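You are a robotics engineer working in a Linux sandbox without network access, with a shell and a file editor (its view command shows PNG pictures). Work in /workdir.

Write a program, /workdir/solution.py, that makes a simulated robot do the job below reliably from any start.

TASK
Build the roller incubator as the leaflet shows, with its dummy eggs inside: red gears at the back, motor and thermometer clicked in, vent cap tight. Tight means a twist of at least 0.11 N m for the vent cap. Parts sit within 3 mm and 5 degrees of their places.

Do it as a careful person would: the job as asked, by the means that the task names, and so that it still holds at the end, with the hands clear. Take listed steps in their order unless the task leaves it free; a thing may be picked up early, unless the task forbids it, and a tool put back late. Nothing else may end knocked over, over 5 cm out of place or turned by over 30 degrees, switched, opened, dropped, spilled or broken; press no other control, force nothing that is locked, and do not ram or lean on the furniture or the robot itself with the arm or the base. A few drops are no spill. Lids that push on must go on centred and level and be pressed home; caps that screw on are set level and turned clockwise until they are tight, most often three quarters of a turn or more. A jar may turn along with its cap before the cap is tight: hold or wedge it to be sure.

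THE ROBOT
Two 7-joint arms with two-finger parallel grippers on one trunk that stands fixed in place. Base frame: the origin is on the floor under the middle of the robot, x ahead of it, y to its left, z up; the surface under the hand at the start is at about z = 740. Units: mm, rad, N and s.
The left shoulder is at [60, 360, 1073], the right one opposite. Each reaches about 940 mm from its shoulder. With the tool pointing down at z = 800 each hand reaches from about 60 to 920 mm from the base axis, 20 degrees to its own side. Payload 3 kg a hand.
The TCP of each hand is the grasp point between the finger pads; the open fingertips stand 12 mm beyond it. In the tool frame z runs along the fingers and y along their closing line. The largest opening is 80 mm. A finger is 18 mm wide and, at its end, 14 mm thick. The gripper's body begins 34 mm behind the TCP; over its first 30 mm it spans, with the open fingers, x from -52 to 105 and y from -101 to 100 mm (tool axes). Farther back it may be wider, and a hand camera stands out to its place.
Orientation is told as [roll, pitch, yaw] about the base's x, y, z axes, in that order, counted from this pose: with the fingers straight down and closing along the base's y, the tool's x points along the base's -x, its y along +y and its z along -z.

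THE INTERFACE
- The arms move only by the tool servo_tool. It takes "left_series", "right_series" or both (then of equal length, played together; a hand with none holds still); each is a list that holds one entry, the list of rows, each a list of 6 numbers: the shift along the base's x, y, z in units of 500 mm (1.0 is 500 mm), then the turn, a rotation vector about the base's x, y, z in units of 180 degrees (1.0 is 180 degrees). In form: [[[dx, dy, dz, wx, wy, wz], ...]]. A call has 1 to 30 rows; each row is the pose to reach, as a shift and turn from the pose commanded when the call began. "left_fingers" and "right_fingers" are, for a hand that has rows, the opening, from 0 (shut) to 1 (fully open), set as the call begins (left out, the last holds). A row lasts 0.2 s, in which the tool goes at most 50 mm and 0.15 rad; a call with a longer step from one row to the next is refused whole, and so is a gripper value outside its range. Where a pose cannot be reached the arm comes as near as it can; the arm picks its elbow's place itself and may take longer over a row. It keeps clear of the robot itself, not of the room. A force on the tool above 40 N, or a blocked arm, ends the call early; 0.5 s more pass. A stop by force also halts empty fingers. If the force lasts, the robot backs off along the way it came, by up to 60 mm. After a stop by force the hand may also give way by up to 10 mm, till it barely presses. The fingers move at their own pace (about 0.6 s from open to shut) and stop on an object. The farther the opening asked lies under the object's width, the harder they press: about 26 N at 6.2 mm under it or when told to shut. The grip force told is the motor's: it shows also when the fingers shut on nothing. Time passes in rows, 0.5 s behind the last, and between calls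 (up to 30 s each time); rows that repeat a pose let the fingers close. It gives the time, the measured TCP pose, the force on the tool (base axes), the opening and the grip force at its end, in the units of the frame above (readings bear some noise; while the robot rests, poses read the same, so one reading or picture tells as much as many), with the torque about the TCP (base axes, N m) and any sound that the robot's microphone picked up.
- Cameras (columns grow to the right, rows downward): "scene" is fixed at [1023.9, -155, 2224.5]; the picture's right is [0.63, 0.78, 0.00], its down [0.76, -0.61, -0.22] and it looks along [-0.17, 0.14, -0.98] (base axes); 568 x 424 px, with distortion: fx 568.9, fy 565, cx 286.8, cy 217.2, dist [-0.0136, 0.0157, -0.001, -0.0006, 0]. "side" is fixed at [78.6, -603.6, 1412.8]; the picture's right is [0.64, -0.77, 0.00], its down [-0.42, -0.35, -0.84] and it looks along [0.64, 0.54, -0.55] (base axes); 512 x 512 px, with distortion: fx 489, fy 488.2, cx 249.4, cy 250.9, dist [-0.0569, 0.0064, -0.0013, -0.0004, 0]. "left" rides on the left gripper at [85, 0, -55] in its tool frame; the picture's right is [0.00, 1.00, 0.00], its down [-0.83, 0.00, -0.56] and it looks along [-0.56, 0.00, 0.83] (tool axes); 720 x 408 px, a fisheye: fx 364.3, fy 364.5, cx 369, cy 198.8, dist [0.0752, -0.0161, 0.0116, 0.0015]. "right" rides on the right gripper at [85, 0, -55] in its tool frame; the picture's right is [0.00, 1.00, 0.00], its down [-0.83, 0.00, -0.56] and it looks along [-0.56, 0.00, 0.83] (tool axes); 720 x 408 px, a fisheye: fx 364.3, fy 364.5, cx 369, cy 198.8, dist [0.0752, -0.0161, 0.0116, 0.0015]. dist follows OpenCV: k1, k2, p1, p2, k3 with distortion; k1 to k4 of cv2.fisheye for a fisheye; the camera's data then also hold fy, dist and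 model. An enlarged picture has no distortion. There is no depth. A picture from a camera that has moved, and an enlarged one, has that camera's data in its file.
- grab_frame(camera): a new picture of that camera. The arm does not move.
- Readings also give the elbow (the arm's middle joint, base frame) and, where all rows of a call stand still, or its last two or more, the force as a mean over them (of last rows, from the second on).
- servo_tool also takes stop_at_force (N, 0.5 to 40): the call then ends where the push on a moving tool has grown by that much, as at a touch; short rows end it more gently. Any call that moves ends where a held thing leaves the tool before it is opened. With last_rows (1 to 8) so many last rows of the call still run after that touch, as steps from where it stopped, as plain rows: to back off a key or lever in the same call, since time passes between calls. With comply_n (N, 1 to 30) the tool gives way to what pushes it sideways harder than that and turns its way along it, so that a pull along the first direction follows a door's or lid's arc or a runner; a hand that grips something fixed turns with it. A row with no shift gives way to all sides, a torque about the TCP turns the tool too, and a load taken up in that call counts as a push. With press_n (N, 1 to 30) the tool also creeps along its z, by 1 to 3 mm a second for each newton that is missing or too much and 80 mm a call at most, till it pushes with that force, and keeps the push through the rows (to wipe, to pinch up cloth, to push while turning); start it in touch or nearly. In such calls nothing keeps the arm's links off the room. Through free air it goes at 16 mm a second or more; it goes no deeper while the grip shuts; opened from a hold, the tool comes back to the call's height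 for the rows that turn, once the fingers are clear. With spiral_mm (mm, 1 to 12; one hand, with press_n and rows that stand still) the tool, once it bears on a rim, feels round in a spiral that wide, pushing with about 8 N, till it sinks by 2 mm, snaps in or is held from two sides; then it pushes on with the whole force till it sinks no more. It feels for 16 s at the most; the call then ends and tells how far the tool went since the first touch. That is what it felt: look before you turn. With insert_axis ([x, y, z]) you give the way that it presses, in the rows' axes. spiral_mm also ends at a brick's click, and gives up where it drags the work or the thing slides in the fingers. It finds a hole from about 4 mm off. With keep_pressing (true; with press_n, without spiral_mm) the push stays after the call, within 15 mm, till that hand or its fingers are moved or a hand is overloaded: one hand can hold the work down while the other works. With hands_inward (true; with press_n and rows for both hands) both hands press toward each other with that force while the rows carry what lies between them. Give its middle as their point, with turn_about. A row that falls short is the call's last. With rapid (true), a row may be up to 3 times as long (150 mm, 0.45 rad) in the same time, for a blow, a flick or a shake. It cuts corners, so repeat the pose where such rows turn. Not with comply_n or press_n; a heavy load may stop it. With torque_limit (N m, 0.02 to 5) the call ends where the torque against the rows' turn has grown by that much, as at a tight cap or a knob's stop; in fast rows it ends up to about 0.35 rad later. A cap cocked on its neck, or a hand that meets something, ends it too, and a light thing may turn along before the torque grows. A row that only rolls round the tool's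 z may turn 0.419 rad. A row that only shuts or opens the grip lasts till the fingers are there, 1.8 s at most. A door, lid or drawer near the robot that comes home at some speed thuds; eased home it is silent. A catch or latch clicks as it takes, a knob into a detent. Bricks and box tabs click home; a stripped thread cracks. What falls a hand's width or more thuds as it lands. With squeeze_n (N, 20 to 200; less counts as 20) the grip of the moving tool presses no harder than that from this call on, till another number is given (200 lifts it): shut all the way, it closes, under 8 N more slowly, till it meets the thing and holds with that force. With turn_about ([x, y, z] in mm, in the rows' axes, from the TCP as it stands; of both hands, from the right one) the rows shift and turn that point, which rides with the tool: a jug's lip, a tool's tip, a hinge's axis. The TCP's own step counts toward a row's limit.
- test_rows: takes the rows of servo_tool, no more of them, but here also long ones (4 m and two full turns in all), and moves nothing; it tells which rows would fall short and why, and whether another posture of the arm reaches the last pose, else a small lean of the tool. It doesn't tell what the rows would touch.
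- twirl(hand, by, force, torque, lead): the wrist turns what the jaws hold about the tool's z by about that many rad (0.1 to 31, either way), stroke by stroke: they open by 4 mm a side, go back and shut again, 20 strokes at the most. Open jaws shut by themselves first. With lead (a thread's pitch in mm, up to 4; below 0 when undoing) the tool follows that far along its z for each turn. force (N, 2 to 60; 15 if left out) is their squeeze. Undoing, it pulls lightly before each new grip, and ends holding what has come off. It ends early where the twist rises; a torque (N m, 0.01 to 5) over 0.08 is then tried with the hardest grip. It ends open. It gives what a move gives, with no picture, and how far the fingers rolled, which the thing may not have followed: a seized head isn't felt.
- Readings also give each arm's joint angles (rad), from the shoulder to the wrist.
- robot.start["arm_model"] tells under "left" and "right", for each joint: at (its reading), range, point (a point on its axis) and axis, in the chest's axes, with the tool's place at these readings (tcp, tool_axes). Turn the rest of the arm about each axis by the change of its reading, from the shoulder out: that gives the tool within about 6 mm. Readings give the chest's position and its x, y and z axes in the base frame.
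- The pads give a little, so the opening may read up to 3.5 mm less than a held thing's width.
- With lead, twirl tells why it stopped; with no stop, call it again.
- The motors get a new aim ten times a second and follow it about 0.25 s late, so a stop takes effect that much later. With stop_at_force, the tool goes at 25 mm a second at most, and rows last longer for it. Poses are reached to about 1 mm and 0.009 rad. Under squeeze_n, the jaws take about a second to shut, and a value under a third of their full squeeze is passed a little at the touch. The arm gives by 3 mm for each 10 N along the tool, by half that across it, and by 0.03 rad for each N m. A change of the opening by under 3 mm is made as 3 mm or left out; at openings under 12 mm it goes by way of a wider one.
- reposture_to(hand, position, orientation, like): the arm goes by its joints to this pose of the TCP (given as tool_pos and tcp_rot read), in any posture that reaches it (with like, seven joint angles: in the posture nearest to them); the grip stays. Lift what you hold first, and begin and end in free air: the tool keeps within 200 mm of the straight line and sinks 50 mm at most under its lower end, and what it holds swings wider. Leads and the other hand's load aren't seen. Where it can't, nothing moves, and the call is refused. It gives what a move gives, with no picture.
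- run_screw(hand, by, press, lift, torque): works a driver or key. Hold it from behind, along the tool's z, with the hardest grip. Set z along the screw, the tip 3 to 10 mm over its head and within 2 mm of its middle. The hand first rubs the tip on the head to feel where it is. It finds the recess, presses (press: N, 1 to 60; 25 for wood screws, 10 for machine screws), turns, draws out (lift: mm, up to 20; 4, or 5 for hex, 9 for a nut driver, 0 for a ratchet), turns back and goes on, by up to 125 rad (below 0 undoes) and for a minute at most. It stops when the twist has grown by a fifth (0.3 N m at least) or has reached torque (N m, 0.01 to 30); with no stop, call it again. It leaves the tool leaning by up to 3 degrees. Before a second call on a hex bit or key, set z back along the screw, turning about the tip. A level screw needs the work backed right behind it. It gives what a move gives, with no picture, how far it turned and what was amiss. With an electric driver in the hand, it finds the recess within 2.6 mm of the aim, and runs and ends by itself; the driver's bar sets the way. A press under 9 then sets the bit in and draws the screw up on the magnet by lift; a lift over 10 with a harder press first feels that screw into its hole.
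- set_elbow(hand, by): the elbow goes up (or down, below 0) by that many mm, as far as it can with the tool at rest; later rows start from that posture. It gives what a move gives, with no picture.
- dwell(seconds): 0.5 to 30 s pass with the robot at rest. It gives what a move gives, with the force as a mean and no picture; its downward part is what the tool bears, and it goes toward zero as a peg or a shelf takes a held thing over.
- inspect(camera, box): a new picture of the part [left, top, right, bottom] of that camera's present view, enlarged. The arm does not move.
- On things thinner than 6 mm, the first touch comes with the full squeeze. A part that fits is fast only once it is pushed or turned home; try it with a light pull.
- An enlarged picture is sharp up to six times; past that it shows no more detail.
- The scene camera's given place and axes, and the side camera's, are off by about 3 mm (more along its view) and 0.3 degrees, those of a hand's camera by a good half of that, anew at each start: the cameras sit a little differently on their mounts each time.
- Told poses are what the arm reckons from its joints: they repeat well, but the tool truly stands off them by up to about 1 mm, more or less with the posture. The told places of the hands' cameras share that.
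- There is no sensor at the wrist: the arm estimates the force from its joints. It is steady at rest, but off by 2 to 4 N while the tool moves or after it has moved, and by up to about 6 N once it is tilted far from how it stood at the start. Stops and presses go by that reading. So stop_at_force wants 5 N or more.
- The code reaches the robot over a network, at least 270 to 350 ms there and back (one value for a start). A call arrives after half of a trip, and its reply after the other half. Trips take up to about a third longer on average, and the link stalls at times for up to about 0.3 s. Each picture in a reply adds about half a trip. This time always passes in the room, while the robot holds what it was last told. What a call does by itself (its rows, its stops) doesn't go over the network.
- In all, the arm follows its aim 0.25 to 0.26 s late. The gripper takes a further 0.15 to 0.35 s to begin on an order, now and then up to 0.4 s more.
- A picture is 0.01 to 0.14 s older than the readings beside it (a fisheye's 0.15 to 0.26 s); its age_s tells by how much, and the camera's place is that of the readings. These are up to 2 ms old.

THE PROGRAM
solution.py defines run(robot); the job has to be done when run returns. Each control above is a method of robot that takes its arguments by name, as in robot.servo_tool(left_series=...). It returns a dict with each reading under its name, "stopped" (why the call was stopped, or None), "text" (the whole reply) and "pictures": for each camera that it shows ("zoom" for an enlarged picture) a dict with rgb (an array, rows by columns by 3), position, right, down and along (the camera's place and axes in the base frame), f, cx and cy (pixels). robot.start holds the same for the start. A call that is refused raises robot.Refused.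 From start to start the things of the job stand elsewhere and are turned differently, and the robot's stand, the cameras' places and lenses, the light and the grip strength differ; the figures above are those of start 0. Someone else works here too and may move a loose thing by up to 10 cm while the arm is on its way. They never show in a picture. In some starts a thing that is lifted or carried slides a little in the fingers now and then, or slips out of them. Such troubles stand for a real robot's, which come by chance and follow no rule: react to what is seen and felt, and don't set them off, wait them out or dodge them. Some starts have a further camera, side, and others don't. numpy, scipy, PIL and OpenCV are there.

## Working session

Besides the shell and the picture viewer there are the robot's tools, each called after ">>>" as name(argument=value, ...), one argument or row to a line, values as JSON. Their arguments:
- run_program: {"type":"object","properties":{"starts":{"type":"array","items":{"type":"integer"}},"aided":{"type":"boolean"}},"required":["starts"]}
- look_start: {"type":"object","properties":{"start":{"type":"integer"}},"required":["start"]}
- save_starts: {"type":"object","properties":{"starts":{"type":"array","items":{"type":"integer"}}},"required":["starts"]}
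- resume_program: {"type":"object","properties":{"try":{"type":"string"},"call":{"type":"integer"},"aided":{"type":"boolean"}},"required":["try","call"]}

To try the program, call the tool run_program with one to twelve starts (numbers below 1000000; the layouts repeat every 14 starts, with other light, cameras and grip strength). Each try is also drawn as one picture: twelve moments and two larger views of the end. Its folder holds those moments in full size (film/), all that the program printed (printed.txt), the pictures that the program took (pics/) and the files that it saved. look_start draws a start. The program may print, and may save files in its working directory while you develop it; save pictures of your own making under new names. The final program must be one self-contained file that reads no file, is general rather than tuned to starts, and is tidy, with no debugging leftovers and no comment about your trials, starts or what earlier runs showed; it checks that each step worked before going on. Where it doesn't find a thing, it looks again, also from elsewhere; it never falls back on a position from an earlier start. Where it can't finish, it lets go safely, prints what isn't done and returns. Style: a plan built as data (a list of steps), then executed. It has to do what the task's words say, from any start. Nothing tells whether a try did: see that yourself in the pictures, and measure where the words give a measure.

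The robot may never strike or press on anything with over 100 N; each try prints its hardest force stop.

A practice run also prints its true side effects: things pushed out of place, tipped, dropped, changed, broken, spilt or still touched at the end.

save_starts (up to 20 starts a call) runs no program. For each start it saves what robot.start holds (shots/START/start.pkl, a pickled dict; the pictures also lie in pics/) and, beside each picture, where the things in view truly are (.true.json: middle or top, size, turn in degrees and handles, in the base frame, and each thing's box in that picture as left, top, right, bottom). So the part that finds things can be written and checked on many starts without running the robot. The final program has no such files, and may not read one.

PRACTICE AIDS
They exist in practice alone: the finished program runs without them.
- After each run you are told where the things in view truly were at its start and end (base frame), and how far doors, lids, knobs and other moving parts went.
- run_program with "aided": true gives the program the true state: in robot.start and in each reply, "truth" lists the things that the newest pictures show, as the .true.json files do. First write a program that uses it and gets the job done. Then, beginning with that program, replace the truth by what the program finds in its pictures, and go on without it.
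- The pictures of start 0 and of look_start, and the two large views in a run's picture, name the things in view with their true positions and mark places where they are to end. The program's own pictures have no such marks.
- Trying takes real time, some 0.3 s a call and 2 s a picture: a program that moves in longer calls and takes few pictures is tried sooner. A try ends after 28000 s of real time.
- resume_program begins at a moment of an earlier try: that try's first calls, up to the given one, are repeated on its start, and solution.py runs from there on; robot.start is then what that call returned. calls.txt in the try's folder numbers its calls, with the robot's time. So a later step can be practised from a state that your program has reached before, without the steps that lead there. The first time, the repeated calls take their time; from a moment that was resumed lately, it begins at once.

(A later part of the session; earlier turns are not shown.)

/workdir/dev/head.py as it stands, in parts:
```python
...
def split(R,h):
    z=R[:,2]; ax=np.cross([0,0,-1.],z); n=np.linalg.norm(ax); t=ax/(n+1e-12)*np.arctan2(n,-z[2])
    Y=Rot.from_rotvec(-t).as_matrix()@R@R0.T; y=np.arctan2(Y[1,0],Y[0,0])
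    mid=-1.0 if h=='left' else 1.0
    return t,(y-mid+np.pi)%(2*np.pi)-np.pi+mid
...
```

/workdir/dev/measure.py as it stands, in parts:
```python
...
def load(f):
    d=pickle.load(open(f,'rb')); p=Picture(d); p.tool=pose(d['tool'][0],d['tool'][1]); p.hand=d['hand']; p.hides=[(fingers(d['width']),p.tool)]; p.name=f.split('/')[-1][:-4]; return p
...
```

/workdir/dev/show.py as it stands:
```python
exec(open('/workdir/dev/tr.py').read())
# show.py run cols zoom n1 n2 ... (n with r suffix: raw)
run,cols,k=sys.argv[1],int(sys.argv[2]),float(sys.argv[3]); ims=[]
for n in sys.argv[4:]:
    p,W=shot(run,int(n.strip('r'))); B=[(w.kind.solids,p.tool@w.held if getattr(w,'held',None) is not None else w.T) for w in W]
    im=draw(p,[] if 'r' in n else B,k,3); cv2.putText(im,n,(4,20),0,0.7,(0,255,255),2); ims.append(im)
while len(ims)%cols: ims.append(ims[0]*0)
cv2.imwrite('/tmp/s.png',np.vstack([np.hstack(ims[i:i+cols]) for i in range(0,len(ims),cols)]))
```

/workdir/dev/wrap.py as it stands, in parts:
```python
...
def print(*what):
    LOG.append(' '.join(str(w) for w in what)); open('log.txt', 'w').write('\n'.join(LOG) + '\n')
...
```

View /workdir/runs/028_start207/film.png

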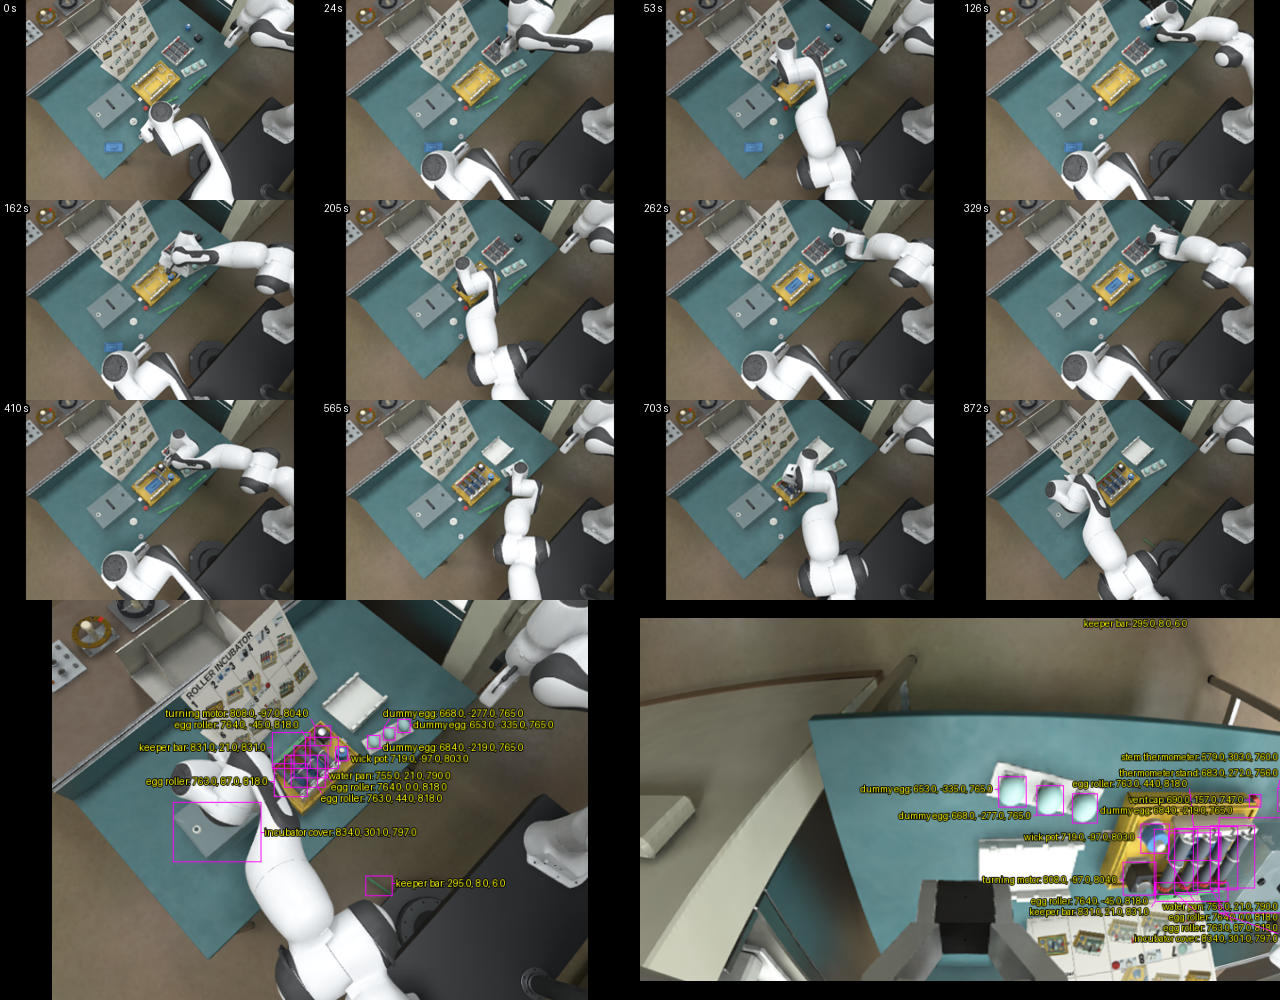

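View /workdir/runs/028_start211/film.png

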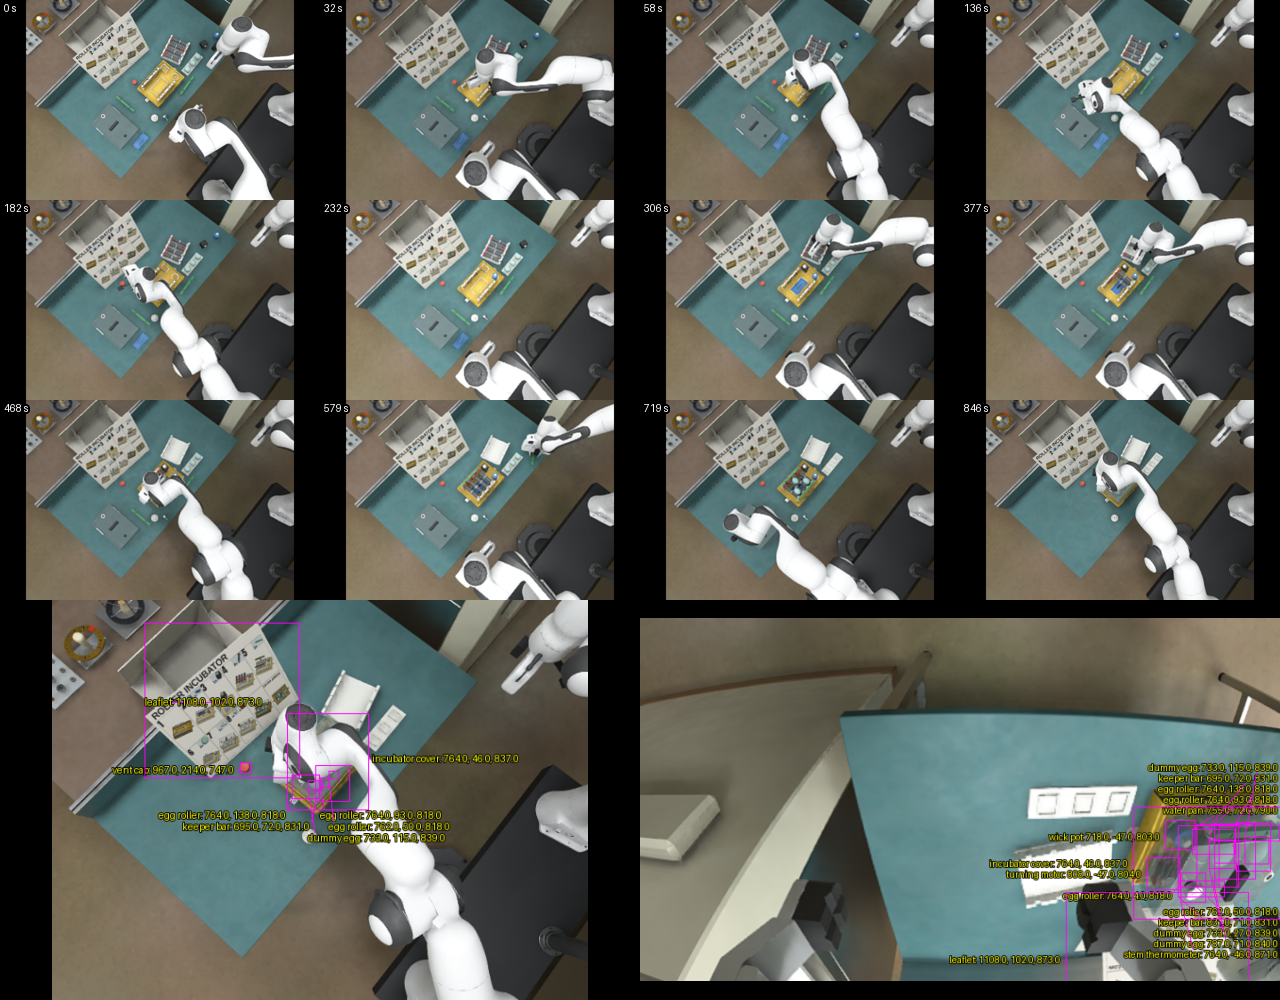

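```bash
cd /workdir; cat dev/tr.py; cat src/d_parts.py; cat src/c_arm.py
```

```text
import json,pickle,glob,time,sys
exec(''.join(open(f).read() for f in sorted(glob.glob('/workdir/src/*.py'))))
np.set_printoptions(precision=2,suppress=True,linewidth=200)
def true_things(t):
    out=[]
    for o in t:
        c=np.array(o['centre'],float); y=o['yaw']*DEG; n=o['name']; tl=o.get('tilt',0); g=np.r_[c[:2],TABLE]
        if 'pan' in n: out.append((PAN,pose(g,Z*(y+math.pi/2))))
        if 'pot' in n: out.append((POT,pose(g)))
        if 'bar' in n: out.append((BAR,pose(g+Z*6,Z*(y+math.pi/2))))
        if 'dummy' in n: out.append((EGG,pose(c,Z*(y+math.pi/2))))
        if 'roller' in n and 'rack' not in n: out.append((ROLLER,pose(c,Z*(y+math.pi/2))))
        if 'cover' in n: out.append((COVER,pose(g,Z*(y+math.pi/2))))
        if 'motor' in n: out.append((MOTOR,pose(g,Z*(y+math.pi/2))@lying(17,X*90*DEG,24)))
        if 'vent cap' in n: out.append((CAP,pose(g)))
        if 'stem' in n and tl>170: out.append((THERMOMETER,pose(g)@THERMOMETER.rests[0]))
        if 'stand' in n: out.append((STAND,pose(g)))
    return out
def truth(s):
    seen={}
    for f in glob.glob(f'/workdir/shots/{s%14}/pics/*.true.json')+glob.glob(f'/workdir/shots/{s%14+14}/pics/*.true.json'):
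        t=json.load(open(f)); t=t if isinstance(t,list) else t['things']
        for o in t: seen[(o['name'],tuple(np.round(np.array(o['centre'])/4)))]=o
    out=[]
    for o in seen.values():
        if not any(q['name']==o['name'] and np.linalg.norm(np.subtract(q['centre'],o['centre']))<8 for q in out): out.append(o)
    return out
def survey(s):
    d=pickle.load(open(f'/workdir/shots/{s}/start.pkl','rb')); arms=[Arm(None,d,h) for h in('left','right')]; P=[]
    for q in pickle.load(open(f'/workdir/runs/010_start{s}/survey.pkl','rb')):
        p=Picture(q,[(finger_shadow(q['width']),q['tool'])]); p.tool=q['tool']; p.arm=arms[q['hand']=='right']; p.tag=q['tag']; P.append(p)
    return arms,P
def draw(p,bodies,k=2,step=2,cols=((255,0,255),(0,255,255),(0,255,0))):
    im=cv2.resize(p.rgb[:,:,::-1],None,fx=k,fy=k,interpolation=cv2.INTER_CUBIC)
    for i,(S,T) in enumerate(bodies):
        e=outline(p,S,T,step,[b for b in bodies if b[1] is not T])
        for u,v in p.project(apply(T,e.points)): cv2.circle(im,(int(((u+.5)*k-.5)*16),int(((v+.5)*k-.5)*16)),12,cols[0],-1,cv2.LINE_AA,4)
    return im
BASE_Y={9:-5,11:-5,3:95,7:95,8:145}
def true_world(s):
    t=truth(s); W=[Thing(BASE,pose((763,BASE_Y.get(s%14,45),TABLE)))]+[Thing(k,T) for k,T in true_things(t)]
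    for o in t:
        if 'stem' in o['name'] and o['tilt']<170:
            W.append(Thing(THERMOMETER,pose((*o['centre'][:2],o['centre'][2]-16),Z*{0:1.95,1:-1.05}[s%14])@lying(16,X*90*DEG,-7.5)))
    for part,holder in((ROLLER,RACK),(EGG,CRADLE)):
        Q=[w for w in W if w.kind is part]; c=np.array([w.T[:3,3] for w in Q]); d=c[c[:,1].argmax()]-c[c[:,1].argmin()]
        H=pose((*c.mean(0)[:2],TABLE),Z*math.atan2(-d[0],d[1])); W.append(Thing(holder,H))
        for i,w in enumerate(sorted(Q,key=lambda w:w.T[1,3])): w.T=H@holder.seats[i][1]@HALF_TURN[part is ROLLER and i==1]
    return W
def true_ground(s):
    import os
    if os.path.exists(f'/workdir/runs/010_start{s}'):
        arms,P=survey(s); return ground_map(P,true_world(s))
    g=np.full(MAP_HIGH-MAP_LOW,TALL,np.float32); y=BASE_Y.get(s%14,45)+780
    g[:,y-675:y+690]=np.nan; g[255:,y-610:y+625]=TABLE; g[670:,y-190:y+240]=np.minimum(TALL,TABLE+30+4*np.arange(180))[:,None]
    return g
GOALS=[(POT,(-45,-92,40)),(PAN,(-8,26,40)),(MOTOR,(45,-92,40))]+[(ROLLER,(0,y,78)) for y in SLOTS]+[(BAR,(68,26,91)),(BAR,(-68,26,91))]+[(EGG,p) for p in((-30.5,70,99.8),(24.3,26,99.8),(-30.5,-18,99.8))]+[(COVER,(0,0,40)),(THERMOMETER,(0,-92,138)),(CAP,(0,92,134))]
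def why(R,arms,kind,T,tag='',limit=14):
    tools=(T@np.array(kind.turns)@np.array([g.T for g in kind.grips])[:,None]); out=[]
    for gi,g in enumerate(kind.grips):
        for t in tools[gi]:
            if abs(t[2,1])>0.2 or t[2,2]>-math.cos(STEEPEST): continue
            f=R.clearance(t[None],finger_points(g.width,2.5),2)[0]; h=R.clearance(t[None],HAND,5)[0]
            for a in arms:
                c,q,lk=a.postures(t[None]); wr=lk[:,1]; L=R.above(lk[0],45).min()-75
                d=np.linalg.norm(wr[0]-a.shoulder)
                out.append((int(f<=1)+int(h<=3)+int(L<0)+int(not np.isfinite(c[0])),d,f"{a.name[0]} g{gi} at{g.T[:3,3].round()} lean{math.copysign(math.acos(min(1,-t[2,2])),-t[2,0])/DEG:.0f} yaw{a.lean_and_yaw(t)[1]/DEG:.0f} fing{f:.1f} hand{h:.1f} link{L:.0f} ik{c[0]:.1f} d{d:.0f} q7 {q[0,6]:.1f}"))
    print(tag,kind.name,T[:3,3]); [print('   ',o[2]) for o in sorted(out,key=lambda o:o[0]+max(o[1]-712,0)/30)[:limit]]
def setup(s,done=0):
    d=pickle.load(open(f'/workdir/shots/{s}/start.pkl','rb')); arms=[Arm(None,d,h) for h in('left','right')]
    W=true_world(s)
    for kind,p in GOALS[:done]:
        w=[w for w in W if w.kind is kind and not w.done][0]; w.T=W[0].T@pose(p); w.done=True
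    return arms,W,true_ground(s)
KINDS = {k.name: k for k in (POT, PAN, MOTOR, ROLLER, BAR, EGG, COVER, THERMOMETER, CAP, BASE, RACK, CRADLE, STAND)}
_looks={}
def shot(run,n):
    "picture of call n of a run, with the things as believed then"
    run=glob.glob(f'/workdir/runs/{run}*')[0]
    if run not in _looks: _looks[run]=pickle.load(open(run+'/looks.pkl','rb'))
    L=_looks[run][n]; d=L['state']; arms=[Arm(None,d['readings'],h) for h in('left','right')]
    for a,m in zip(arms,d['mounts']): a.mount=m
    a=arms[L['hand']=='right']; F=sorted((f[:-4] for f in glob.glob(run+'/pics/*.png') if '/000_' not in f),key=lambda f:int(f.split('/')[-1].split('_')[0])); f=F[len(F)-len(_looks[run])+list(_looks[run]).index(n)]
    data=json.load(open(f+'.json')); data['rgb']=cv2.imread(f+'.png')[:,:,::-1]
    p=Picture(data,[(finger_shadow(a.width),a.T)]); p.tool,p.arm=a.T,a; p.T=a.camera(p,a.mount); W=[]
    for k,T,v in d['things']: W.append(Thing(KINDS[k],T)); vars(W[-1]).update(v)
    p.truth=L.get('truth'); return p,W
def run_survey(run):
    "a run's survey pictures, calibrated, and the base's pose"
    shot(run,min(pickle.load(open(glob.glob(f'/workdir/runs/{run}*')[0]+'/looks.pkl','rb')))); L=_looks[glob.glob(f'/workdir/runs/{run}*')[0]]
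    ns=[n for n in L if not L[n]['state']['things']]; P=[shot(run,n)[0] for n in ns]
    arms=[Arm(None,L[ns[0]]['state']['readings'],h) for h in('left','right')]
    for p in P: p.arm=arms[p.arm.name=='right']
    base=calibrate(arms,P,sightings(P[:4],BASE,SEARCH_LOW,SEARCH_HIGH,count=2)[0].T)
    return arms,P,base.T
def mapim(h):
    im=cv2.applyColorMap(np.uint8(np.clip((np.nan_to_num(h,nan=TABLE)-TABLE)/280,0,1)**.5*255),cv2.COLORMAP_TURBO); im[np.isnan(h)]=255
    return np.ascontiguousarray(im[::-2,::-2])
def load_state(f):
    d=pickle.load(open(f,'rb')); h=Handler.__new__(Handler); h.readings=d['readings']; h.robot=None
    h.arms=[Arm(None,h.readings,n) for n in('left','right')]; h.things=[]
    for n,T,v in d['things']: h.things.append(Thing(KINDS[n],T)); h.things[-1].done=v['done']
    h.ground=np.kron(d['ground'],np.ones((5,5),np.float32)); return h
def describe(thing, move):
    def lean(T):
        return round(math.copysign(math.acos(min(1, -T[2, 2])), -T[2, 0]) / DEG)
    if isinstance(move, Drag):
        return f"DRAG{move.opening:.0f} {move.arm.name[0]}{lean(move.tool)} {move.way[:2].round()}"
    return f"{move.arm.name[0]}{lean(thing.T @ move.pick @ move.grip.T)}>{lean(move.put @ move.grip.T)} w{move.grip.width}" \
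        f" [{move.cost:.0f}]" + ("" if move.last else f" via {move.put[:2, 3].round()}")
def note(*w): pass


# ---------------------------------------------------------------- the kit

TABLE = 740.0
HALF_TURN = [np.eye(4), pose(turn=Z * math.pi)]
ANY_TURN = [pose(turn=Z * a * DEG) for a in range(0, 360, 15)]
ROLLS = [pose(turn=X * a * DEG) for a in (0, 10, -10, 20, -20)]
SLOTS = (-40.0, 4.0, 48.0, 92.0)

Grip = namedtuple("Grip", "T width cost")


class Kind:
    """A sort of thing: its shape, the ways it rests on the table, the turns that leave it alike, where it
    can be gripped, how far each finger may open beside a grip, and the seats that it offers to other things."""

    def __init__(self, name, solids, rests=(), turns=HALF_TURN, grips=(), play=10, seats=()):
        self.name, self.solids, self.rests, self.turns, self.play, self.seats = name, solids, rests, turns, play, seats
        self.grips = [grip for grip in grips if min(s.distance(apply(grip.T, HAND)).min() for s in solids) > 4]

    def sweep(self, rest):
        """Through how many degrees it turns on the table, resting like this, till it looks the same again."""
        return 360 // sum(abs(apply(rest @ turn @ inv(rest), Z)[2] - 1) < 1e-6 for turn in self.turns)


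def lying(height, turn=(0, 0, 0), middle=0.0):
    """A way to rest on the table: turned like this, with the point `middle` of its z axis at this height."""
    return pose(Z * height, turn) @ pose(-Z * middle)


def grips(width, points, leans, closing=Y, up=Z, cost=0.0):
    """Grips at these points of a part, coming from `up` leaned about the closing line, the camera on either side."""
    found = []
    for point in points:
        for lean in leans:
            z = apply(pose(turn=closing * lean * DEG), -up)
            for y in (closing, -closing):
                found.append(Grip(pose(point, np.array([np.cross(y, z), y, z]).T), width, cost))
    return found


def grips_over(floor, width, leans, closing, up=Z, cost=0.0):
    """Grips with the lowest corners of the fingertips level with the point `floor`, and the TCP over it."""
    return [grip for lean in leans for grip in grips(
        width, [floor + up * (12 * math.cos(lean * DEG) + 9 * abs(math.sin(lean * DEG)))], [lean], closing, up, cost)]


def block_grips(width, middle, closing, up, half_up, half_side, leans):
    """Grips round a block, each aimed at its middle and just inside its faces."""
    found = []
    for lean in leans:
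        out = apply(pose(turn=closing * lean * DEG), up)
        face = min(half_up / (abs(math.cos(lean * DEG)) + 1e-9), half_side / (abs(math.sin(lean * DEG)) + 1e-9))
        found += grips(width, [middle + out * (face - 7.5)], [lean], closing, up)
    return found


def base_solids():
    solids = [box("yellow", 190, 270, (0, 40)), *fence("yellow", 172, 252, (40, 49.5), 6),
              *fence("white", (-36.6, 20.6), (-29.6, 81.6), (40, 46), 4.4),
              *fence("white", (22.65, 67.35), (-109.35, -74.65), (40, 51.5), 4.5),
              tube("white", 48.2, (40, 50), (-45, -92, 0), bore=41.5),
              tube("brass", 7, (-75, 103), (56, 0, 57.5), axis=Y), box("white", (49, 63), (103, 109), (40, 67))]
    ends = [-58, *np.add.outer(SLOTS, [-4.65, 4.65]).ravel(), 110]
    for s in (-1, 1):
        x = (63 * s, 73 * s)
        solids += [box("white", x, (-58, 110), (40, 74)), box("white", 22, (135 * s, 157 * s), (0, 3))]
        solids += [box("white", x, ends[i:i + 2], (74, 85)) for i in range(0, 10, 2)]
        solids += [tube("steel", 6, (85, 94), (68 * s, y, 0)) for y in (-18, 70)]
    return solids


def rack_solids():
    ends = [-90, *np.add.outer([-66, -22, 22, 66], [-4.65, 4.65]).ravel(), 90]
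    solids = [box("white", 146, 179, (0, 6))]
    for x in ((-73, -63), (63, 73)):
        solids += [box("white", x, 180, (6, 20))] + [box("white", x, ends[i:i + 2], (20, 26)) for i in range(0, 10, 2)]
    return solids


LEANS = (0, 10, -10, 20, -20, 30, -30, 40, -40)
TIPPING = (0, 10, 20, 30, 35, 40, 50, 55, 60, 70, 80, 90, 100, 110, 120, 130)

POT = Kind("wick pot", [tube("blue", 38, (0, 34), rounding=1.2), tube("white", 16, (34, 46))],
           [np.eye(4), lying(19, X * 90 * DEG, 17)], ANY_TURN,
           block_grips(38, Z * 17, Y, Z, 19, 19, (*TIPPING, 45)))
PAN = Kind("water pan", [box("blue", 56, 110, (0, 2.7)), *fence("blue", 51, 105, (2.7, 9), 2.5), box("blue", 6, 43, (2.7, 21))],
           [np.eye(4)], HALF_TURN,
           grips_over(Z * 11.5, 6, (0, 10, 20, 30, 40), X) + grips_over(Z * 11.5, 43, (0, 10, 20, 30), Y, cost=1), play=5)
MOTOR = Kind("turning motor", [box("black", 44, 34, (0, 42), 2.3), tube("steel", 25, (42, 48), rounding=0.5)],
             [lying(17, X * 90 * DEG, 21), np.eye(4), lying(22, Y * 90 * DEG, 21), lying(48, X * math.pi)], HALF_TURN,
             block_grips(44, Z * 21, X, Z, 21, 17, TIPPING) + block_grips(34, Z * 21, Y, Z, 21, 22, TIPPING)
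             + block_grips(48, Z * 23, Z, Y, 14, 14, LEANS))
ROLLER = Kind("egg roller", [tube(colour, across, along, axis=X) for colour, across, along in (
    ("grey", 24, 112), ("white", 29, (-59, -56)), ("white", 29, (-5.5, -2.5)), ("red", 29.5, (51, 59)),
    ("white", 12, 124), ("steel", 8, 146))], [lying(14.7)], ROLLS,
    [grip for x in (11, -19, 32, -36, -44) for z, cost in ((-1, -0.2), (2.5, 0.5), (8, 9))
     for grip in grips(24, [(x, 0, z)], LEANS, cost=abs(x) / 60 + cost)]
    + [grip for x in (-72, 72) for grip in grips_over(X * x - Z * 2.5, 8, LEANS[:3], Y, cost=12)])
BAR = Kind("keeper bar", [box("green", 13, 160, 12), *[tube("hole", 7.3, 12.04, (0, y, 0)) for y in (-44, 44)]],
           [lying(6), lying(80, X * 90 * DEG), lying(6.5, Y * 90 * DEG)], [pose(turn=axis * math.pi) for axis in (0 * X, Z, X, Y)],
           [grip for width, closing, up in ((13, X, Z), (12, Z, X)) for y in (0, 44, 72) for z in (1.5, 4.2)
            for grip in grips_over(Y * y + up * (z - 6), width, LEANS, closing, up, y / 60 + z / 3)])
EGG = Kind("dummy egg", [Solid("ball", "egg", np.eye(4), (24, 19, 19))], [lying(19)], HALF_TURN,
           [grip for width, turn in ((38, 0), (40.7, 30), (40.7, -30), (45.7, 60), (45.7, -60), (48, 90))
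            for z, leans in ((4.5, (0, 5)), (6.3, (10, 20, 30, 40)))
            for grip in grips(width, [Z * z], leans, apply(pose(turn=Z * turn * DEG), Y), cost=abs(turn) / 20)])
COVER = Kind("incubator cover", [box("clear", 170, 250, (0, 90)), box("black", 70, 16, (90, 114), 3.7),
                                 tube("white", 23, (90, 100), (0, 92, 0), bore=14),
                                 tube("black", 18, (90, 98), (0, -92, 0), bore=6)], [np.eye(4)], [np.eye(4)],
             grips(16, [Z * 107], LEANS) + grips(16, [(x, 0, 107) for x in (-15, 15)], LEANS, cost=1.5)
             + grips(70, [Z * 107], LEANS, X, cost=1.5))
THERMOMETER = Kind("stem thermometer", [tube("steel", 32, (0, 13), rounding=1), tube("steel", 5, (-28, 0))],
                   [lying(13, X * math.pi), lying(16, X * 93 * DEG, 6.5)], ANY_TURN,
                   grips(32, [Z * 10], (0, 10, 20, 30)) + grips(32, [(4, 0, 9)], (40, 50, 55, 60)) + grips(32, [(4, 0, 6.5)], (70, 90, 110))
                   + grips(5, [(3, 0, -18)], (120, 125, 150)))
CAP = Kind("vent cap", [tube("red", 32.5, (0, 15), rounding=1.5)], [np.eye(4)], ANY_TURN,
           grips(32.5, [Z * 14.5], (0,)) + grips(32.5, [Z * 17], (15, 30, 40, 45)))
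BASE = Kind("base", base_solids(), [np.eye(4)], [np.eye(4)])
RACK = Kind("roller rack", rack_solids(), [np.eye(4)], seats=[(ROLLER, pose((0, y, 24))) for y in (-66, -22, 22, 66)])
CRADLE = Kind("egg cradle", [box("white", 60, 180, (0, 6)),
                             *[w for y in (-60, 0, 60) for w in fence("white", 36, (y - 14.5, y + 14.5), (6, 12), 3)]],
              [np.eye(4)], seats=[(EGG, pose((0, y, 25.5))) for y in (-60, 0, 60)])
STAND = Kind("thermometer stand", [tube("white", 48, (0, 5.5)), tube("white", 20, (5.5, 32), bore=7)], [np.eye(4)], ANY_TURN)
KIT = [COVER, RACK, CRADLE, PAN, POT, CAP, BAR, BAR, MOTOR, STAND, THERMOMETER]


# ---------------------------------------------------------------- the arms

DOWN = np.diag([-1.0, 1.0, -1.0])
UPPER_ARM, FOREARM, CRANK, BULGE, WRIST_OFFSET, HAND_LENGTH = 316.0, 384.0, 82.5, 90.0, 88.0, 207.0
LONGEST_STRETCH = 712.0
CAMERA_AT, CAMERA_ALONG = np.array([85.0, 0.0, -55.0]), unit(np.array([-0.56, 0.0, 0.83]))
OPEN = 80.0
HAND = np.vstack([s.skin(12) for s in (
    box("white", 42, 202, (-50, -34)), box("white", 60, 202, (-100, -50)), box("black", (-52, -27), 34, (-84, -44)),
    box("white", (30, 87), 26, (-95, -70)), Solid("box", "black", pose((91.5, 0, -64.5), Y * -34 * DEG), (13, 13, 12)),
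    tube("white", 88, (-140, -105)))])


class Trouble(Exception):
    """Something did not go as planned."""


def tool_pose(at, yaw=0.0, pitch=0.0):
    """The tool pointing down, pitched about its closing line (below 0: away from the camera), then yawed."""
    return pose(at, Z * yaw) @ pose(turn=Y * pitch) @ pose(turn=DOWN)


def angle(a, b, about):
    return np.arctan2(dot(np.cross(a, b), about), dot(a, b))


class Arm:
    def __init__(self, robot, readings, name):
        self.robot, self.readings, self.name = robot, readings, name
        model = readings["arm_model"][name]
        self.shoulder = np.add(model["point"][0], readings["chest position"])
        self.side, self.sense = np.sign(model["point"][0][1]), np.sign(model["axis"][0][2])
        self.limits = np.array(model["range"], float)
        self.mount, self.clicks = np.zeros(6), 0

    def reading(self, what):
        return np.array(self.readings[f"{self.name}_{what}"], float)

    @property
    def T(self):
        return pose(self.reading("tool_pos"), Rotation.from_euler("xyz", self.reading("tcp_rot")).as_matrix() @ DOWN)

    @property
    def width(self):
        return float(self.reading("width"))

    def call(self, control, **arguments):
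        reply = getattr(self.robot, control)(**arguments)
        self.readings.update(reply)
        self.clicks += any(sound in reply["text"] for sound in ("snap", "click"))
        return reply

    def postures(self, poses):
        """For each tool pose: a cost (inf if out of reach), the elbow-up joint angles, and points within wrist and forearm."""
        x, y, z, at = [poses[:, None, :3, i] for i in range(4)]
        q7 = self.limits[6].mean() + np.linspace(-math.pi, math.pi, 30, endpoint=False)
        u = y * np.sin(self.sense * q7)[:, None] - x * np.cos(q7)[:, None]
        wrist = at - HAND_LENGTH * z - WRIST_OFFSET * u
        v, d = unit(wrist - self.shoulder), np.linalg.norm(wrist - self.shoulder, axis=-1)
        a, b = math.hypot(UPPER_ARM, CRANK), math.hypot(FOREARM, CRANK)
        bend_a, bend_b = math.atan2(CRANK, UPPER_ARM), math.atan2(CRANK, FOREARM)
        q4 = np.arccos(np.clip((d * d - a * a - b * b) / (2 * a * b), -1, 1)) + bend_a + bend_b
        rise = np.arccos(np.clip((d * d + b * b - a * a) / (2 * d * b), -1, 1)) + bend_b
        cosine = np.cos(rise) / (np.hypot(dot(v, z), dot(v, u)) + 1e-9)
        q6 = np.arctan2(dot(v, u), dot(v, z)) - np.arccos(np.clip(cosine, -1, 1))
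        fore = z * np.cos(q6)[..., None] + u * np.sin(q6)[..., None]
        hinge = unit(np.cross(v, fore))
        crank = np.cross(fore, hinge)
        elbow = wrist - FOREARM * fore - CRANK * crank
        upper = fore * np.cos(q4)[..., None] + crank * np.sin(q4)[..., None]
        ahead = np.where(upper[..., 0] < 0, -1, 1)
        q1 = np.arctan2(upper[..., 1] * ahead, upper[..., 0] * ahead)
        q2 = np.arccos(np.clip(upper[..., 2], -1, 1)) * ahead
        q3 = angle(np.stack([-np.sin(q1), np.cos(q1), 0 * q1], -1), hinge, upper)
        q5 = angle(hinge, np.cross(u, z), fore)
        q = np.stack([self.sense * q1, q2, self.sense * q3, q4, self.sense * q5, q6, q7 + 0 * q1], -1)
        swivel = np.abs(angle(unit(np.cross(Z, v)), hinge, v))
        awkward = swivel + 0.2 * np.abs(q5) + 100 * ((np.abs(cosine) > 1) | (d > LONGEST_STRETCH))
        best = np.arange(len(poses)), awkward.argmin(1)
        room = np.minimum(q[best] - self.limits[:, 0], self.limits[:, 1] - q[best]).min(1)
        cost = np.maximum(d[best] - 680, 0) / 30 + 2 * np.maximum(0.7 - room, 0)
        links = np.stack([wrist + WRIST_OFFSET * u, wrist, (2 * wrist + elbow) / 3, wrist + self.side * BULGE * np.cross(z, u)], 2)
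        return np.where((awkward[best] < 1.3) & (room > 0.2), cost, np.inf), q[best], links[best]

    def reaches(self, T):
        return bool(np.isfinite(self.postures(T[None])[0][0]))

    def lean_and_yaw(self, T):
        """The tool's lean as a rotation vector, and its yaw counted so as to stay within the last joint's range."""
        lean = swing(-Z, T[:3, 2])
        upright = pose(turn=-lean)[:3, :3] @ T[:3, :3] @ DOWN
        out = T[:3, 3] - HAND_LENGTH * T[:3, 2] - self.shoulder
        middle = math.atan2(out[1], out[0]) - self.sense * self.limits[6].mean()
        return lean, middle + math.remainder(math.atan2(upright[1, 0], upright[0, 0]) - middle, 2 * math.pi)

    def between(self, A, B, pace=45.0):
        """The poses of the rows that lead from A to B."""
        (lean_a, yaw_a), (lean_b, yaw_b) = self.lean_and_yaw(A), self.lean_and_yaw(B)
        if gap(A, B)[1] < 0.3:
            yaw_b = yaw_a + math.remainder(yaw_b - yaw_a, 2 * math.pi)
        way, turn = B[:3, 3] - A[:3, 3], math.hypot(np.linalg.norm(lean_b - lean_a), 1.2 * (yaw_b - yaw_a))
        n = int(max(np.linalg.norm(way) / pace, turn / 0.12)) + 1
        return [pose(A[:3, 3] + way * f, lean_a + (lean_b - lean_a) * f) @ tool_pose((0, 0, 0), yaw_a + (yaw_b - yaw_a) * f)
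                for f in np.arange(1, n + 1) / n]

    def series(self, poses):
        now = self.T
        rows = [[*(T[:3, 3] - now[:3, 3]) / 500, *rotvec(T @ inv(now)) / math.pi] for T in poses]
        return {f"{self.name}_series": [np.round(rows, 6).tolist()]}

    def play(self, poses, opening=None, **options):
        if opening is not None:
            options[f"{self.name}_fingers"] = float(np.clip(opening / OPEN, 0, 1))
        return self.call("servo_tool", **self.series(poses), **options)

    def move(self, *targets, pace=45.0, opening=None, **options):
        """Go in straight lines through the targets; returns the last reply."""
        corners = [self.T, *targets]
        poses = [T for A, B in zip(corners, targets) for T in [*self.between(A, B, pace), B, B]][:-2]
        while True:
            rows, poses = poses[:22], poses[22:]
            reply = self.play(rows + rows[-1:], opening, **options)
            if not poses or reply["stopped"] or gap(self.T, rows[-1])[0] > 4 or gap(self.T, rows[-1])[1] > 0.025:
                return reply

    def go(self, *targets, **options):
        """Move through free air and make sure of arriving, by another posture if need be."""
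        target = targets[-1]
        reply = self.move(*targets, **options)
        if reply["stopped"]:
            raise Trouble(f"the {self.name} arm was stopped: {reply['stopped']}")
        if not self.at(target) and gap(self.T, target)[0] < 15:
            self.move(target)
        if not self.at(target):
            self.reposture(pose(np.maximum(target[:3, 3], [0, -1e3, self.T[2, 3]]), target[:3, :3]))
            self.move(target)
        if not self.at(target):
            raise Trouble(f"the {self.name} arm falls short")

    def at(self, T):
        far, turn = gap(self.T, T)
        return far < 4 and turn < 2 * DEG

    def reposture(self, T):
        try:
            self.call("reposture_to", hand=self.name, position=T[:3, 3].tolist(),
                      orientation=Rotation.from_matrix(T[:3, :3] @ DOWN).as_euler("xyz").tolist(),
                      like=self.postures(T[None])[1][0].tolist())
        except self.robot.Refused as refusal:
            raise Trouble(f"the {self.name} arm can't change its posture: {refusal}")

    def feel(self, force, spiral):
        """Feel round for an opening below, in a spiral this wide, and push down into it with this force."""
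        self.play([self.T] * 3, press_n=force, spiral_mm=spiral, insert_axis=[0, 0, -1])

    def fingers(self, opening):
        """Set the opening; returns the width that the fingers come to."""
        self.play([self.T], opening)
        return self.width

    def camera(self, picture, mount):
        """Where the camera of a picture truly stands, given the error of its mount."""
        at = picture.tool @ pose(CAMERA_AT)
        return at @ pose(mount[:3], mount[3:]) @ inv(at) @ picture.told
```

```bash
cd /workdir; export OMP_NUM_THREADS=1 OPENBLAS_NUM_THREADS=1; sed -n 43,56p runs/028_start211/calls.txt | cut -c1-200; python3 dev/show.py 028_start211 2 1 46 55; cat dev/moved2.py | head -40; cat dev/wrap.py
```

```text
43 152.2 s grab_frame
44 161.1 s servo_tool
45 163.7 s servo_tool
46 164.0 s grab_frame
47 165.2 s servo_tool
48 166.6 s servo_tool
49 168.1 s servo_tool
50 170.9 s servo_tool
51 171.9 s servo_tool
52 173.5 s servo_tool
53 174.9 s servo_tool
54 175.9 s servo_tool
55 176.2 s grab_frame
56 182.0 s servo_tool
"when did things that the robot was not handling move?"
import pickle,glob,sys,numpy as np
for f in sorted(sum((glob.glob(f'/workdir/runs/{r}*/looks.pkl') for r in sys.argv[1:]),[])):
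    last={}; out=[]
    for n,l in pickle.load(open(f,'rb')).items():
        for o in l['truth'] or ():
            if 'stand' in o['name'] or 'rack' in o['name'] or 'cradle' in o['name']:
                c=np.array(o['centre']); p=last.get(o['name'])
                if p and np.linalg.norm(c-p[1])>2: out.append(f"{o['name']} {p[0]}-{n} {c-p[1]}")
                last[o['name']]=(n,c)
    if out: print(f.split('/')[-2],out)


import pickle, time, traceback, os
np.set_printoptions(precision=1, suppress=True, linewidth=200)
KINDS = {k.name: k for k in (POT, PAN, MOTOR, ROLLER, BAR, EGG, COVER, THERMOMETER, CAP, BASE, RACK, CRADLE, STAND)}
RESUME = None
INJECT = {}
DROPPED = set()
import builtins
LOG = []
def print(*what):
    LOG.append(' '.join(str(w) for w in what)); open('log.txt', 'w').write('\n'.join(LOG) + '\n')
class Counting:
    def __init__(self, robot):
        self.robot, self.start, self.Refused, self.n, self.looks, self.h = robot, robot.start, robot.Refused, 0, {}, None
    def __getattr__(self, name):
        def call(**k):
            held = [t for t in self.h.things if t.hold] if self.h else []
            if INJECT and name == 'servo_tool' and held and 'stop_at_force' not in k and 'press_n' not in k and not any('fingers' in q for q in k):
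                t = held[0]; hold = t.hold
                if not hasattr(hold, 'fate'):
                    hold.calls = 0; hold.fate = RNG.choice([0, 1], p=[0.3, 0.7]) if RNG.random() < INJECT.get(t.kind.name.split()[-1], 0) and t.kind not in DROPPED else -1
                hold.calls += 1
                if hold.fate == hold.calls - 1:
                    key = [q for q in k if 'series' in q][0]; rows = k[key][0]; hand = key.split('_')[0]; DROPPED.add(t.kind)
                    m = len(rows) if hold.fate == 0 else RNG.integers(1, min(len(rows), 5) + 1) if RNG.random() < 0.6 else RNG.integers(1, len(rows) + 1)
                    self.robot.servo_tool(**{key: [rows[:m]]}); w = self.h.readings[hand + '_width']
                    self.robot.servo_tool(**{key: [[[0] * 6]], hand + '_fingers': min(1, (w + 12) / 80)})
                    r = dict(self.robot.servo_tool(**{key: [[[0] * 6]], hand + '_fingers': 0})); self.n += 3
                    print('INJECT', t.kind.name, self.n, np.array(r[hand + '_tool_pos']), r[hand + '_width'], 'thud' in r['text']); r['stopped'] = 'the held thing left the tool'
                    return r
            self.n += 1
            r = getattr(self.robot, name)(**k)
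            for line in r['text'].split('\n'):
                if not line.startswith(('left', 'right', 'chest', 'time', 'stop', 'fingers rolled', 'strokes')) and name != 'grab_frame' and line.strip(): print(f'      #{self.n} {name}:', line[:200])
            if r.get('stopped') and 'as much as was asked' not in r['stopped']: print(f'      #{self.n} {name} stopped:', r['stopped'].split(';')[0][:200], [np.array(r[a + '_tool_pos']) for a in ('left', 'right')])
            if name == 'grab_frame' and self.h:
                self.truth = r.get('truth')
                self.looks[self.n] = dict(hand=k['camera'], state=state(self.h), truth=r.get('truth'))
            return r
        return call
def state(h):
    return dict(things=[(t.kind.name, t.T, dict(done=t.done, held=t.hold.T if t.hold else None)) for t in h.things], mounts=[a.mount for a in h.arms],
                readings={k: v for k, v in h.readings.items() if k not in ('pictures', 'truth', 'text')})
def restore(h, d):
    h.readings.update(d['readings']); h.things = []
    for n, T, v in d['things']:
        h.things.append(Thing(KINDS[n], T)); vars(h.things[-1]).update(v)
    for a, m in zip(h.arms, d['mounts']): a.mount = m
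    if 'ground' in d: h.ground = np.kron(d['ground'], np.ones((5, 5), np.float32))
def describe(thing, move):
    def lean(T):
        return round(math.copysign(math.acos(min(1, -T[2, 2])), -T[2, 0]) / DEG)
    if isinstance(move, Drag):
        return f"DRAG{move.opening:.0f} {move.arm.name[0]}{lean(move.tool)} {move.way[:2].round()}"
    return f"{move.arm.name[0]}{lean(thing.T @ move.pick @ move.grip.T)}>{lean(move.put @ move.grip.T)} w{move.grip.width}" \
        f" [{move.cost:.0f}]" + ("" if move.last else f" via {move.put[:2, 3].round()}")
def note(*what):
    if what[0] in ('move', 'early'): what = (what[0], what[1].kind.name, describe(*what[1:]))
    if what[0].strip() == 'truth':
        t = what[1]; P = apply(t.T, skin(t.kind, 3)); L = apply(inv(t.T), P); c = apply(t.T, (L.min(0) + L.max(0)) / 2)
        O = [o for o in C.truth or () if t.kind.name.split()[-1] == o['name'].split()[-1]]
        if not O: return
        o = min(O, key=lambda o: np.linalg.norm(c - o['centre'])); what = ('   TRUE-est', o['centre'] - c, 'yaw', o['yaw'], 'tilt', o.get('tilt'))
    print(f'{C.n:4d}', *what)
def run(robot):
    global C, RNG
    RNG = np.random.default_rng(int(robot.start['pictures']['scene']['rgb'].sum()) if 'scene' in robot.start.get('pictures', {}) else 0)
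    C = Counting(robot); first = -2; t0 = time.time()
    if RESUME:
        d = pickle.load(open(RESUME, 'rb')); C.start = dict(d['readings']); C.n = d['n']; first = d['next']
    h = C.h = Handler(C)
    if RESUME: restore(h, d)
    try:
        for k in range(first, len(PLAN)):
            pickle.dump(dict(state(h), ground=h.ground[::5, ::5], n=C.n, next=k), open(f'state{k}.pkl', 'wb'))
            print(f'== {k} call {C.n} t={h.readings["time"]:.0f} real={time.time()-t0:.0f}')
            h.survey() if k == -2 else h.fetch_early(PLAN) if k == -1 else h.fit(PLAN[k])
        h.stand_down()
        print('ALL DONE', C.n, round(h.readings['time']), round(time.time() - t0))
    except Exception:
        print(traceback.format_exc(limit=-3)); print('FAILED', k, C.n, repr(__import__('sys').exc_info()[1])[:150])
    builtins.print('\n'.join(l[:110] for l in LOG if 'Trying' in l and 'left the tool' not in l or 'INJECT' in l)[-700:]); builtins.print(LOG[-1])
    pickle.dump(C.looks, open('looks.pkl', 'wb'))
```

View /tmp/s.png

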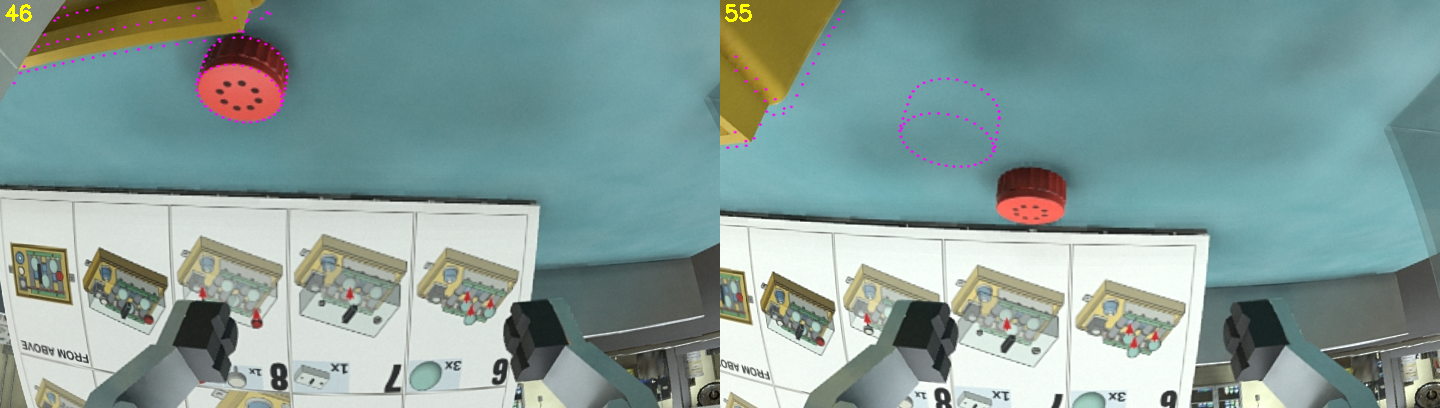

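```bash
cd /workdir; export OMP_NUM_THREADS=1 OPENBLAS_NUM_THREADS=1; cat > dev/moved3.py <<'E'
"first displacement of each thing from its starting place, where it stayed at the same height"
import pickle,glob,sys,numpy as np,re
np.set_printoptions(precision=0,suppress=True)
for f in sorted(sum((glob.glob(f'/workdir/runs/{r}*/looks.pkl') for r in sys.argv[1:]),[])):
    L=pickle.load(open(f,'rb')); first={}; out=[]
    if not L or min(L)>10: continue
    for n,l in L.items():
        believed=l['state']['things']
        for o in l['truth'] or ():
            nm=o['name']
            if any(w in nm for w in('leaflet','roller','dummy')): continue
            c=np.array(o['centre'])
            F=first.setdefault(nm,[])
            if n<30 and not any(np.linalg.norm(c-q[0])<5 for q in F): F.append([c,o['yaw'],False,n])
            for q in F:
                d=np.linalg.norm(c-q[0])
                if d<3: q[3]=n
                elif not q[2] and d<115 and abs(c[2]-q[0][2])<2 and not any(np.linalg.norm(c-r[0])<3 for r in F):
                    q[2]=True; out.append(f"{nm.split()[-1]} {q[3]}-{n} {q[0][:2]}->{c[:2]} d{d:.0f} yaw{o['yaw']-q[1]:.0f}")
    print(f.split('/')[-2],'; '.join(out))
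E
python3 dev/moved3.py 020 021 022 023 024 028 | cut -c1-330
```

```text
023_start100 
023_start101 motor 154-163 [ 943. -373.]->[ 874. -373.] d69 yaw0; cover 166-175 [950. 484.]->[922. 456.] d40 yaw-357
023_start102 bar 27-36 [652.  80.]->[632. 115.] d40 yaw1; bar 27-36 [602.  53.]->[632. 115.] d69 yaw187
023_start103 cover 25-34 [964. 448.]->[928. 457.] d37 yaw0; motor 80-89 [ 781. -450.]->[ 737. -426.] d50 yaw-23
023_start104 
023_start105 
023_start106 bar 25-34 [637.  82.]->[649.  33.] d50 yaw0; cover 36-45 [915. 536.]->[897. 532.] d18 yaw0
023_start107 bar 25-34 [588.  60.]->[599.  98.] d40 yaw0; pot 34-37 [ 702. -491.]->[ 725. -546.] d60 yaw0
023_start108 bar 26-35 [636. -66.]->[619. -71.] d18 yaw0; thermometer 362-401 [580. 356.]->[662. 424.] d107 yaw-107
023_start109 bar 25-34 [623.  32.]->[589.  52.] d39 yaw0
023_start110 bar 25-34 [614.  82.]->[597. 149.] d69 yaw0
023_start111 
024_start112 bar 26-35 [618.  40.]->[579.  40.] d39 yaw-1; pan 68-78 [612. 380.]->[590. 445.] d69 yaw0; motor 133-144 [ 884. -411.]->[ 877. -363.] d49 yaw320
024_start113 cap 44-53 [910. 153.]->[912. 192.] d39 yaw1; cover 360-371 [790. 451.]->[785. 404.] d47 yaw9
024_start114 bar 195-224 [620. 149.]->[620. 240.] d91 yaw192; cover 325-336 [884. 418.]->[867. 424.] d18 yaw-1
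024_start115 motor 26-35 [ 943. -373.]->[ 874. -373.] d69 yaw0; cover 38-47 [950. 484.]->[932. 479.] d19 yaw0; bar 292-304 [615. 186.]->[643. 186.] d28 yaw-6
024_start116 bar 27-36 [652.  80.]->[633. 114.] d39 yaw0; bar 27-36 [602.  53.]->[633. 114.] d68 yaw186; motor 140-145 [ 770. -447.]->[ 770. -450.] d3 yaw-3; thermometer 411-433 [673. 362.]->[670. 363.] d3 yaw-1
024_start117 cover 25-34 [964. 448.]->[928. 458.] d37 yaw0; motor 101-112 [ 781. -450.]->[ 760. -457.] d22 yaw110; bar 277-286 [609. 222.]->[612. 222.] d3 yaw-4; stand 442-451 [683. 322.]->[683. 315.] d7 yaw0; thermometer 482-512 [786. 270.]->[763. 367.] d100 yaw-210
024_start118 
024_start119 
024_start120 bar 27-36 [637.  82.]->[643.  63.] d20 yaw0; cover 39-48 [915. 536.]->[897. 531.] d19 yaw-1; bar 338-349 [596. 195.]->[592. 135.] d60 yaw0
024_start121 bar 25-34 [588.  60.]->[599.  99.] d41 yaw0; cover 353-362 [836. 384.]->[859. 375.] d25 yaw-11
024_start122 pot 31-42 [ 723. -485.]->[ 722. -445.] d40 yaw2
024_start123 bar 25-34 [623.  32.]->[597. 128.] d99 yaw0; motor 158-169 [ 807. -468.]->[ 759. -519.] d70 yaw112; cap 492-502 [690. 157.]->[620. 180.] d74 yaw29
028_start200 bar 27-36 [652.  80.]->[628.  61.] d31 yaw1; bar 27-36 [602.  53.]->[628.  61.] d27 yaw187
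028_start201 cover 25-34 [964. 448.]->[926. 458.] d39 yaw0; motor 79-90 [ 781. -450.]->[ 761. -458.] d22 yaw110
028_start202 
028_start203 pan 42-45 [695. 492.]->[759. 469.] d68 yaw-1
028_start204 bar 25-34 [637.  82.]->[632.  63.] d20 yaw0; cover 36-45 [915. 536.]->[898. 531.] d18 yaw0; cap 416-426 [740. 331.]->[822. 370.] d91 yaw-8
028_start205 bar 25-34 [588.  60.]->[589. 100.] d40 yaw0
028_start206 
028_start207 bar 25-34 [623.  32.]->[589.  52.] d39 yaw0; motor 83-94 [ 807. -468.]->[ 760. -518.] d69 yaw112
028_start208 bar 25-34 [614.  82.]->[579. 143.] d70 yaw0; motor 72-76 [ 825. -509.]->[ 903. -481.] d83 yaw-2
028_start209 
028_start210 bar 32-41 [618.  40.]->[578.  40.] d40 yaw0
028_start211 cap 46-55 [910. 153.]->[967. 214.] d83 yaw-4
```

```bash
cd /workdir; cat dev/build.sh; dev/build.sh; wc -l solution.py; grep -n "note(\|truth\|pickle\|open(" solution.py; python3 -c "
import ast;ast.parse(open('solution.py').read());print('ok')"; python3 -m pyflakes solution.py 2>&1 | head; cat src/a_geom.py | head -60
```

```text
#!/bin/bash
# the final form: src/*.py without the development notes
cd /workdir; cat src/*.py | sed -E '/^ *note\(.*\)$/d' > solution.py; python3 -m py_compile solution.py && wc -l solution.py; grep -n "note(" solution.py
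1727 solution.py
1727 solution.py
ok
python3.13: No module named pyflakes
import itertools
import math
from collections import namedtuple

import cv2
import numpy as np
from scipy.spatial.transform import Rotation

X, Y, Z = np.eye(3)
DEG = math.pi / 180


# ---------------------------------------------------------------- poses (4 x 4 matrices, mm)

def unit(v):
    return v / (np.linalg.norm(v, axis=-1, keepdims=True) + 1e-12)


def dot(a, b):
    return (a * b).sum(-1)


def pose(at=(0, 0, 0), turn=(0, 0, 0)):
    """The pose with this origin and this rotation vector or matrix."""
    T = np.eye(4)
    turn = np.asarray(turn, float)
    T[:3, :3] = turn if turn.ndim == 2 else cv2.Rodrigues(turn)[0]
    T[:3, 3] = at
    return T


def inv(T):
    return np.linalg.inv(T)


def apply(T, points):
    return np.asarray(points, float) @ T[:3, :3].T + T[:3, 3]


def shifted(T, by):
    return pose(by) @ T


def rotvec(R):
    return Rotation.from_matrix(R[:3, :3]).as_rotvec()


def turned(T, turn, about=None):
    """T turned about a point (its own origin by default) in the base's axes."""
    about = T[:3, 3] if about is None else np.asarray(about, float)
    return pose(about, turn) @ pose(-about) @ T


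def gap(A, B):
    """Distance (mm) and angle (rad) between two poses."""
    return np.linalg.norm(A[:3, 3] - B[:3, 3]), np.linalg.norm(rotvec(A @ inv(B)))


def swing(a, b):
    """The shortest rotation vector that takes direction a to direction b."""
```

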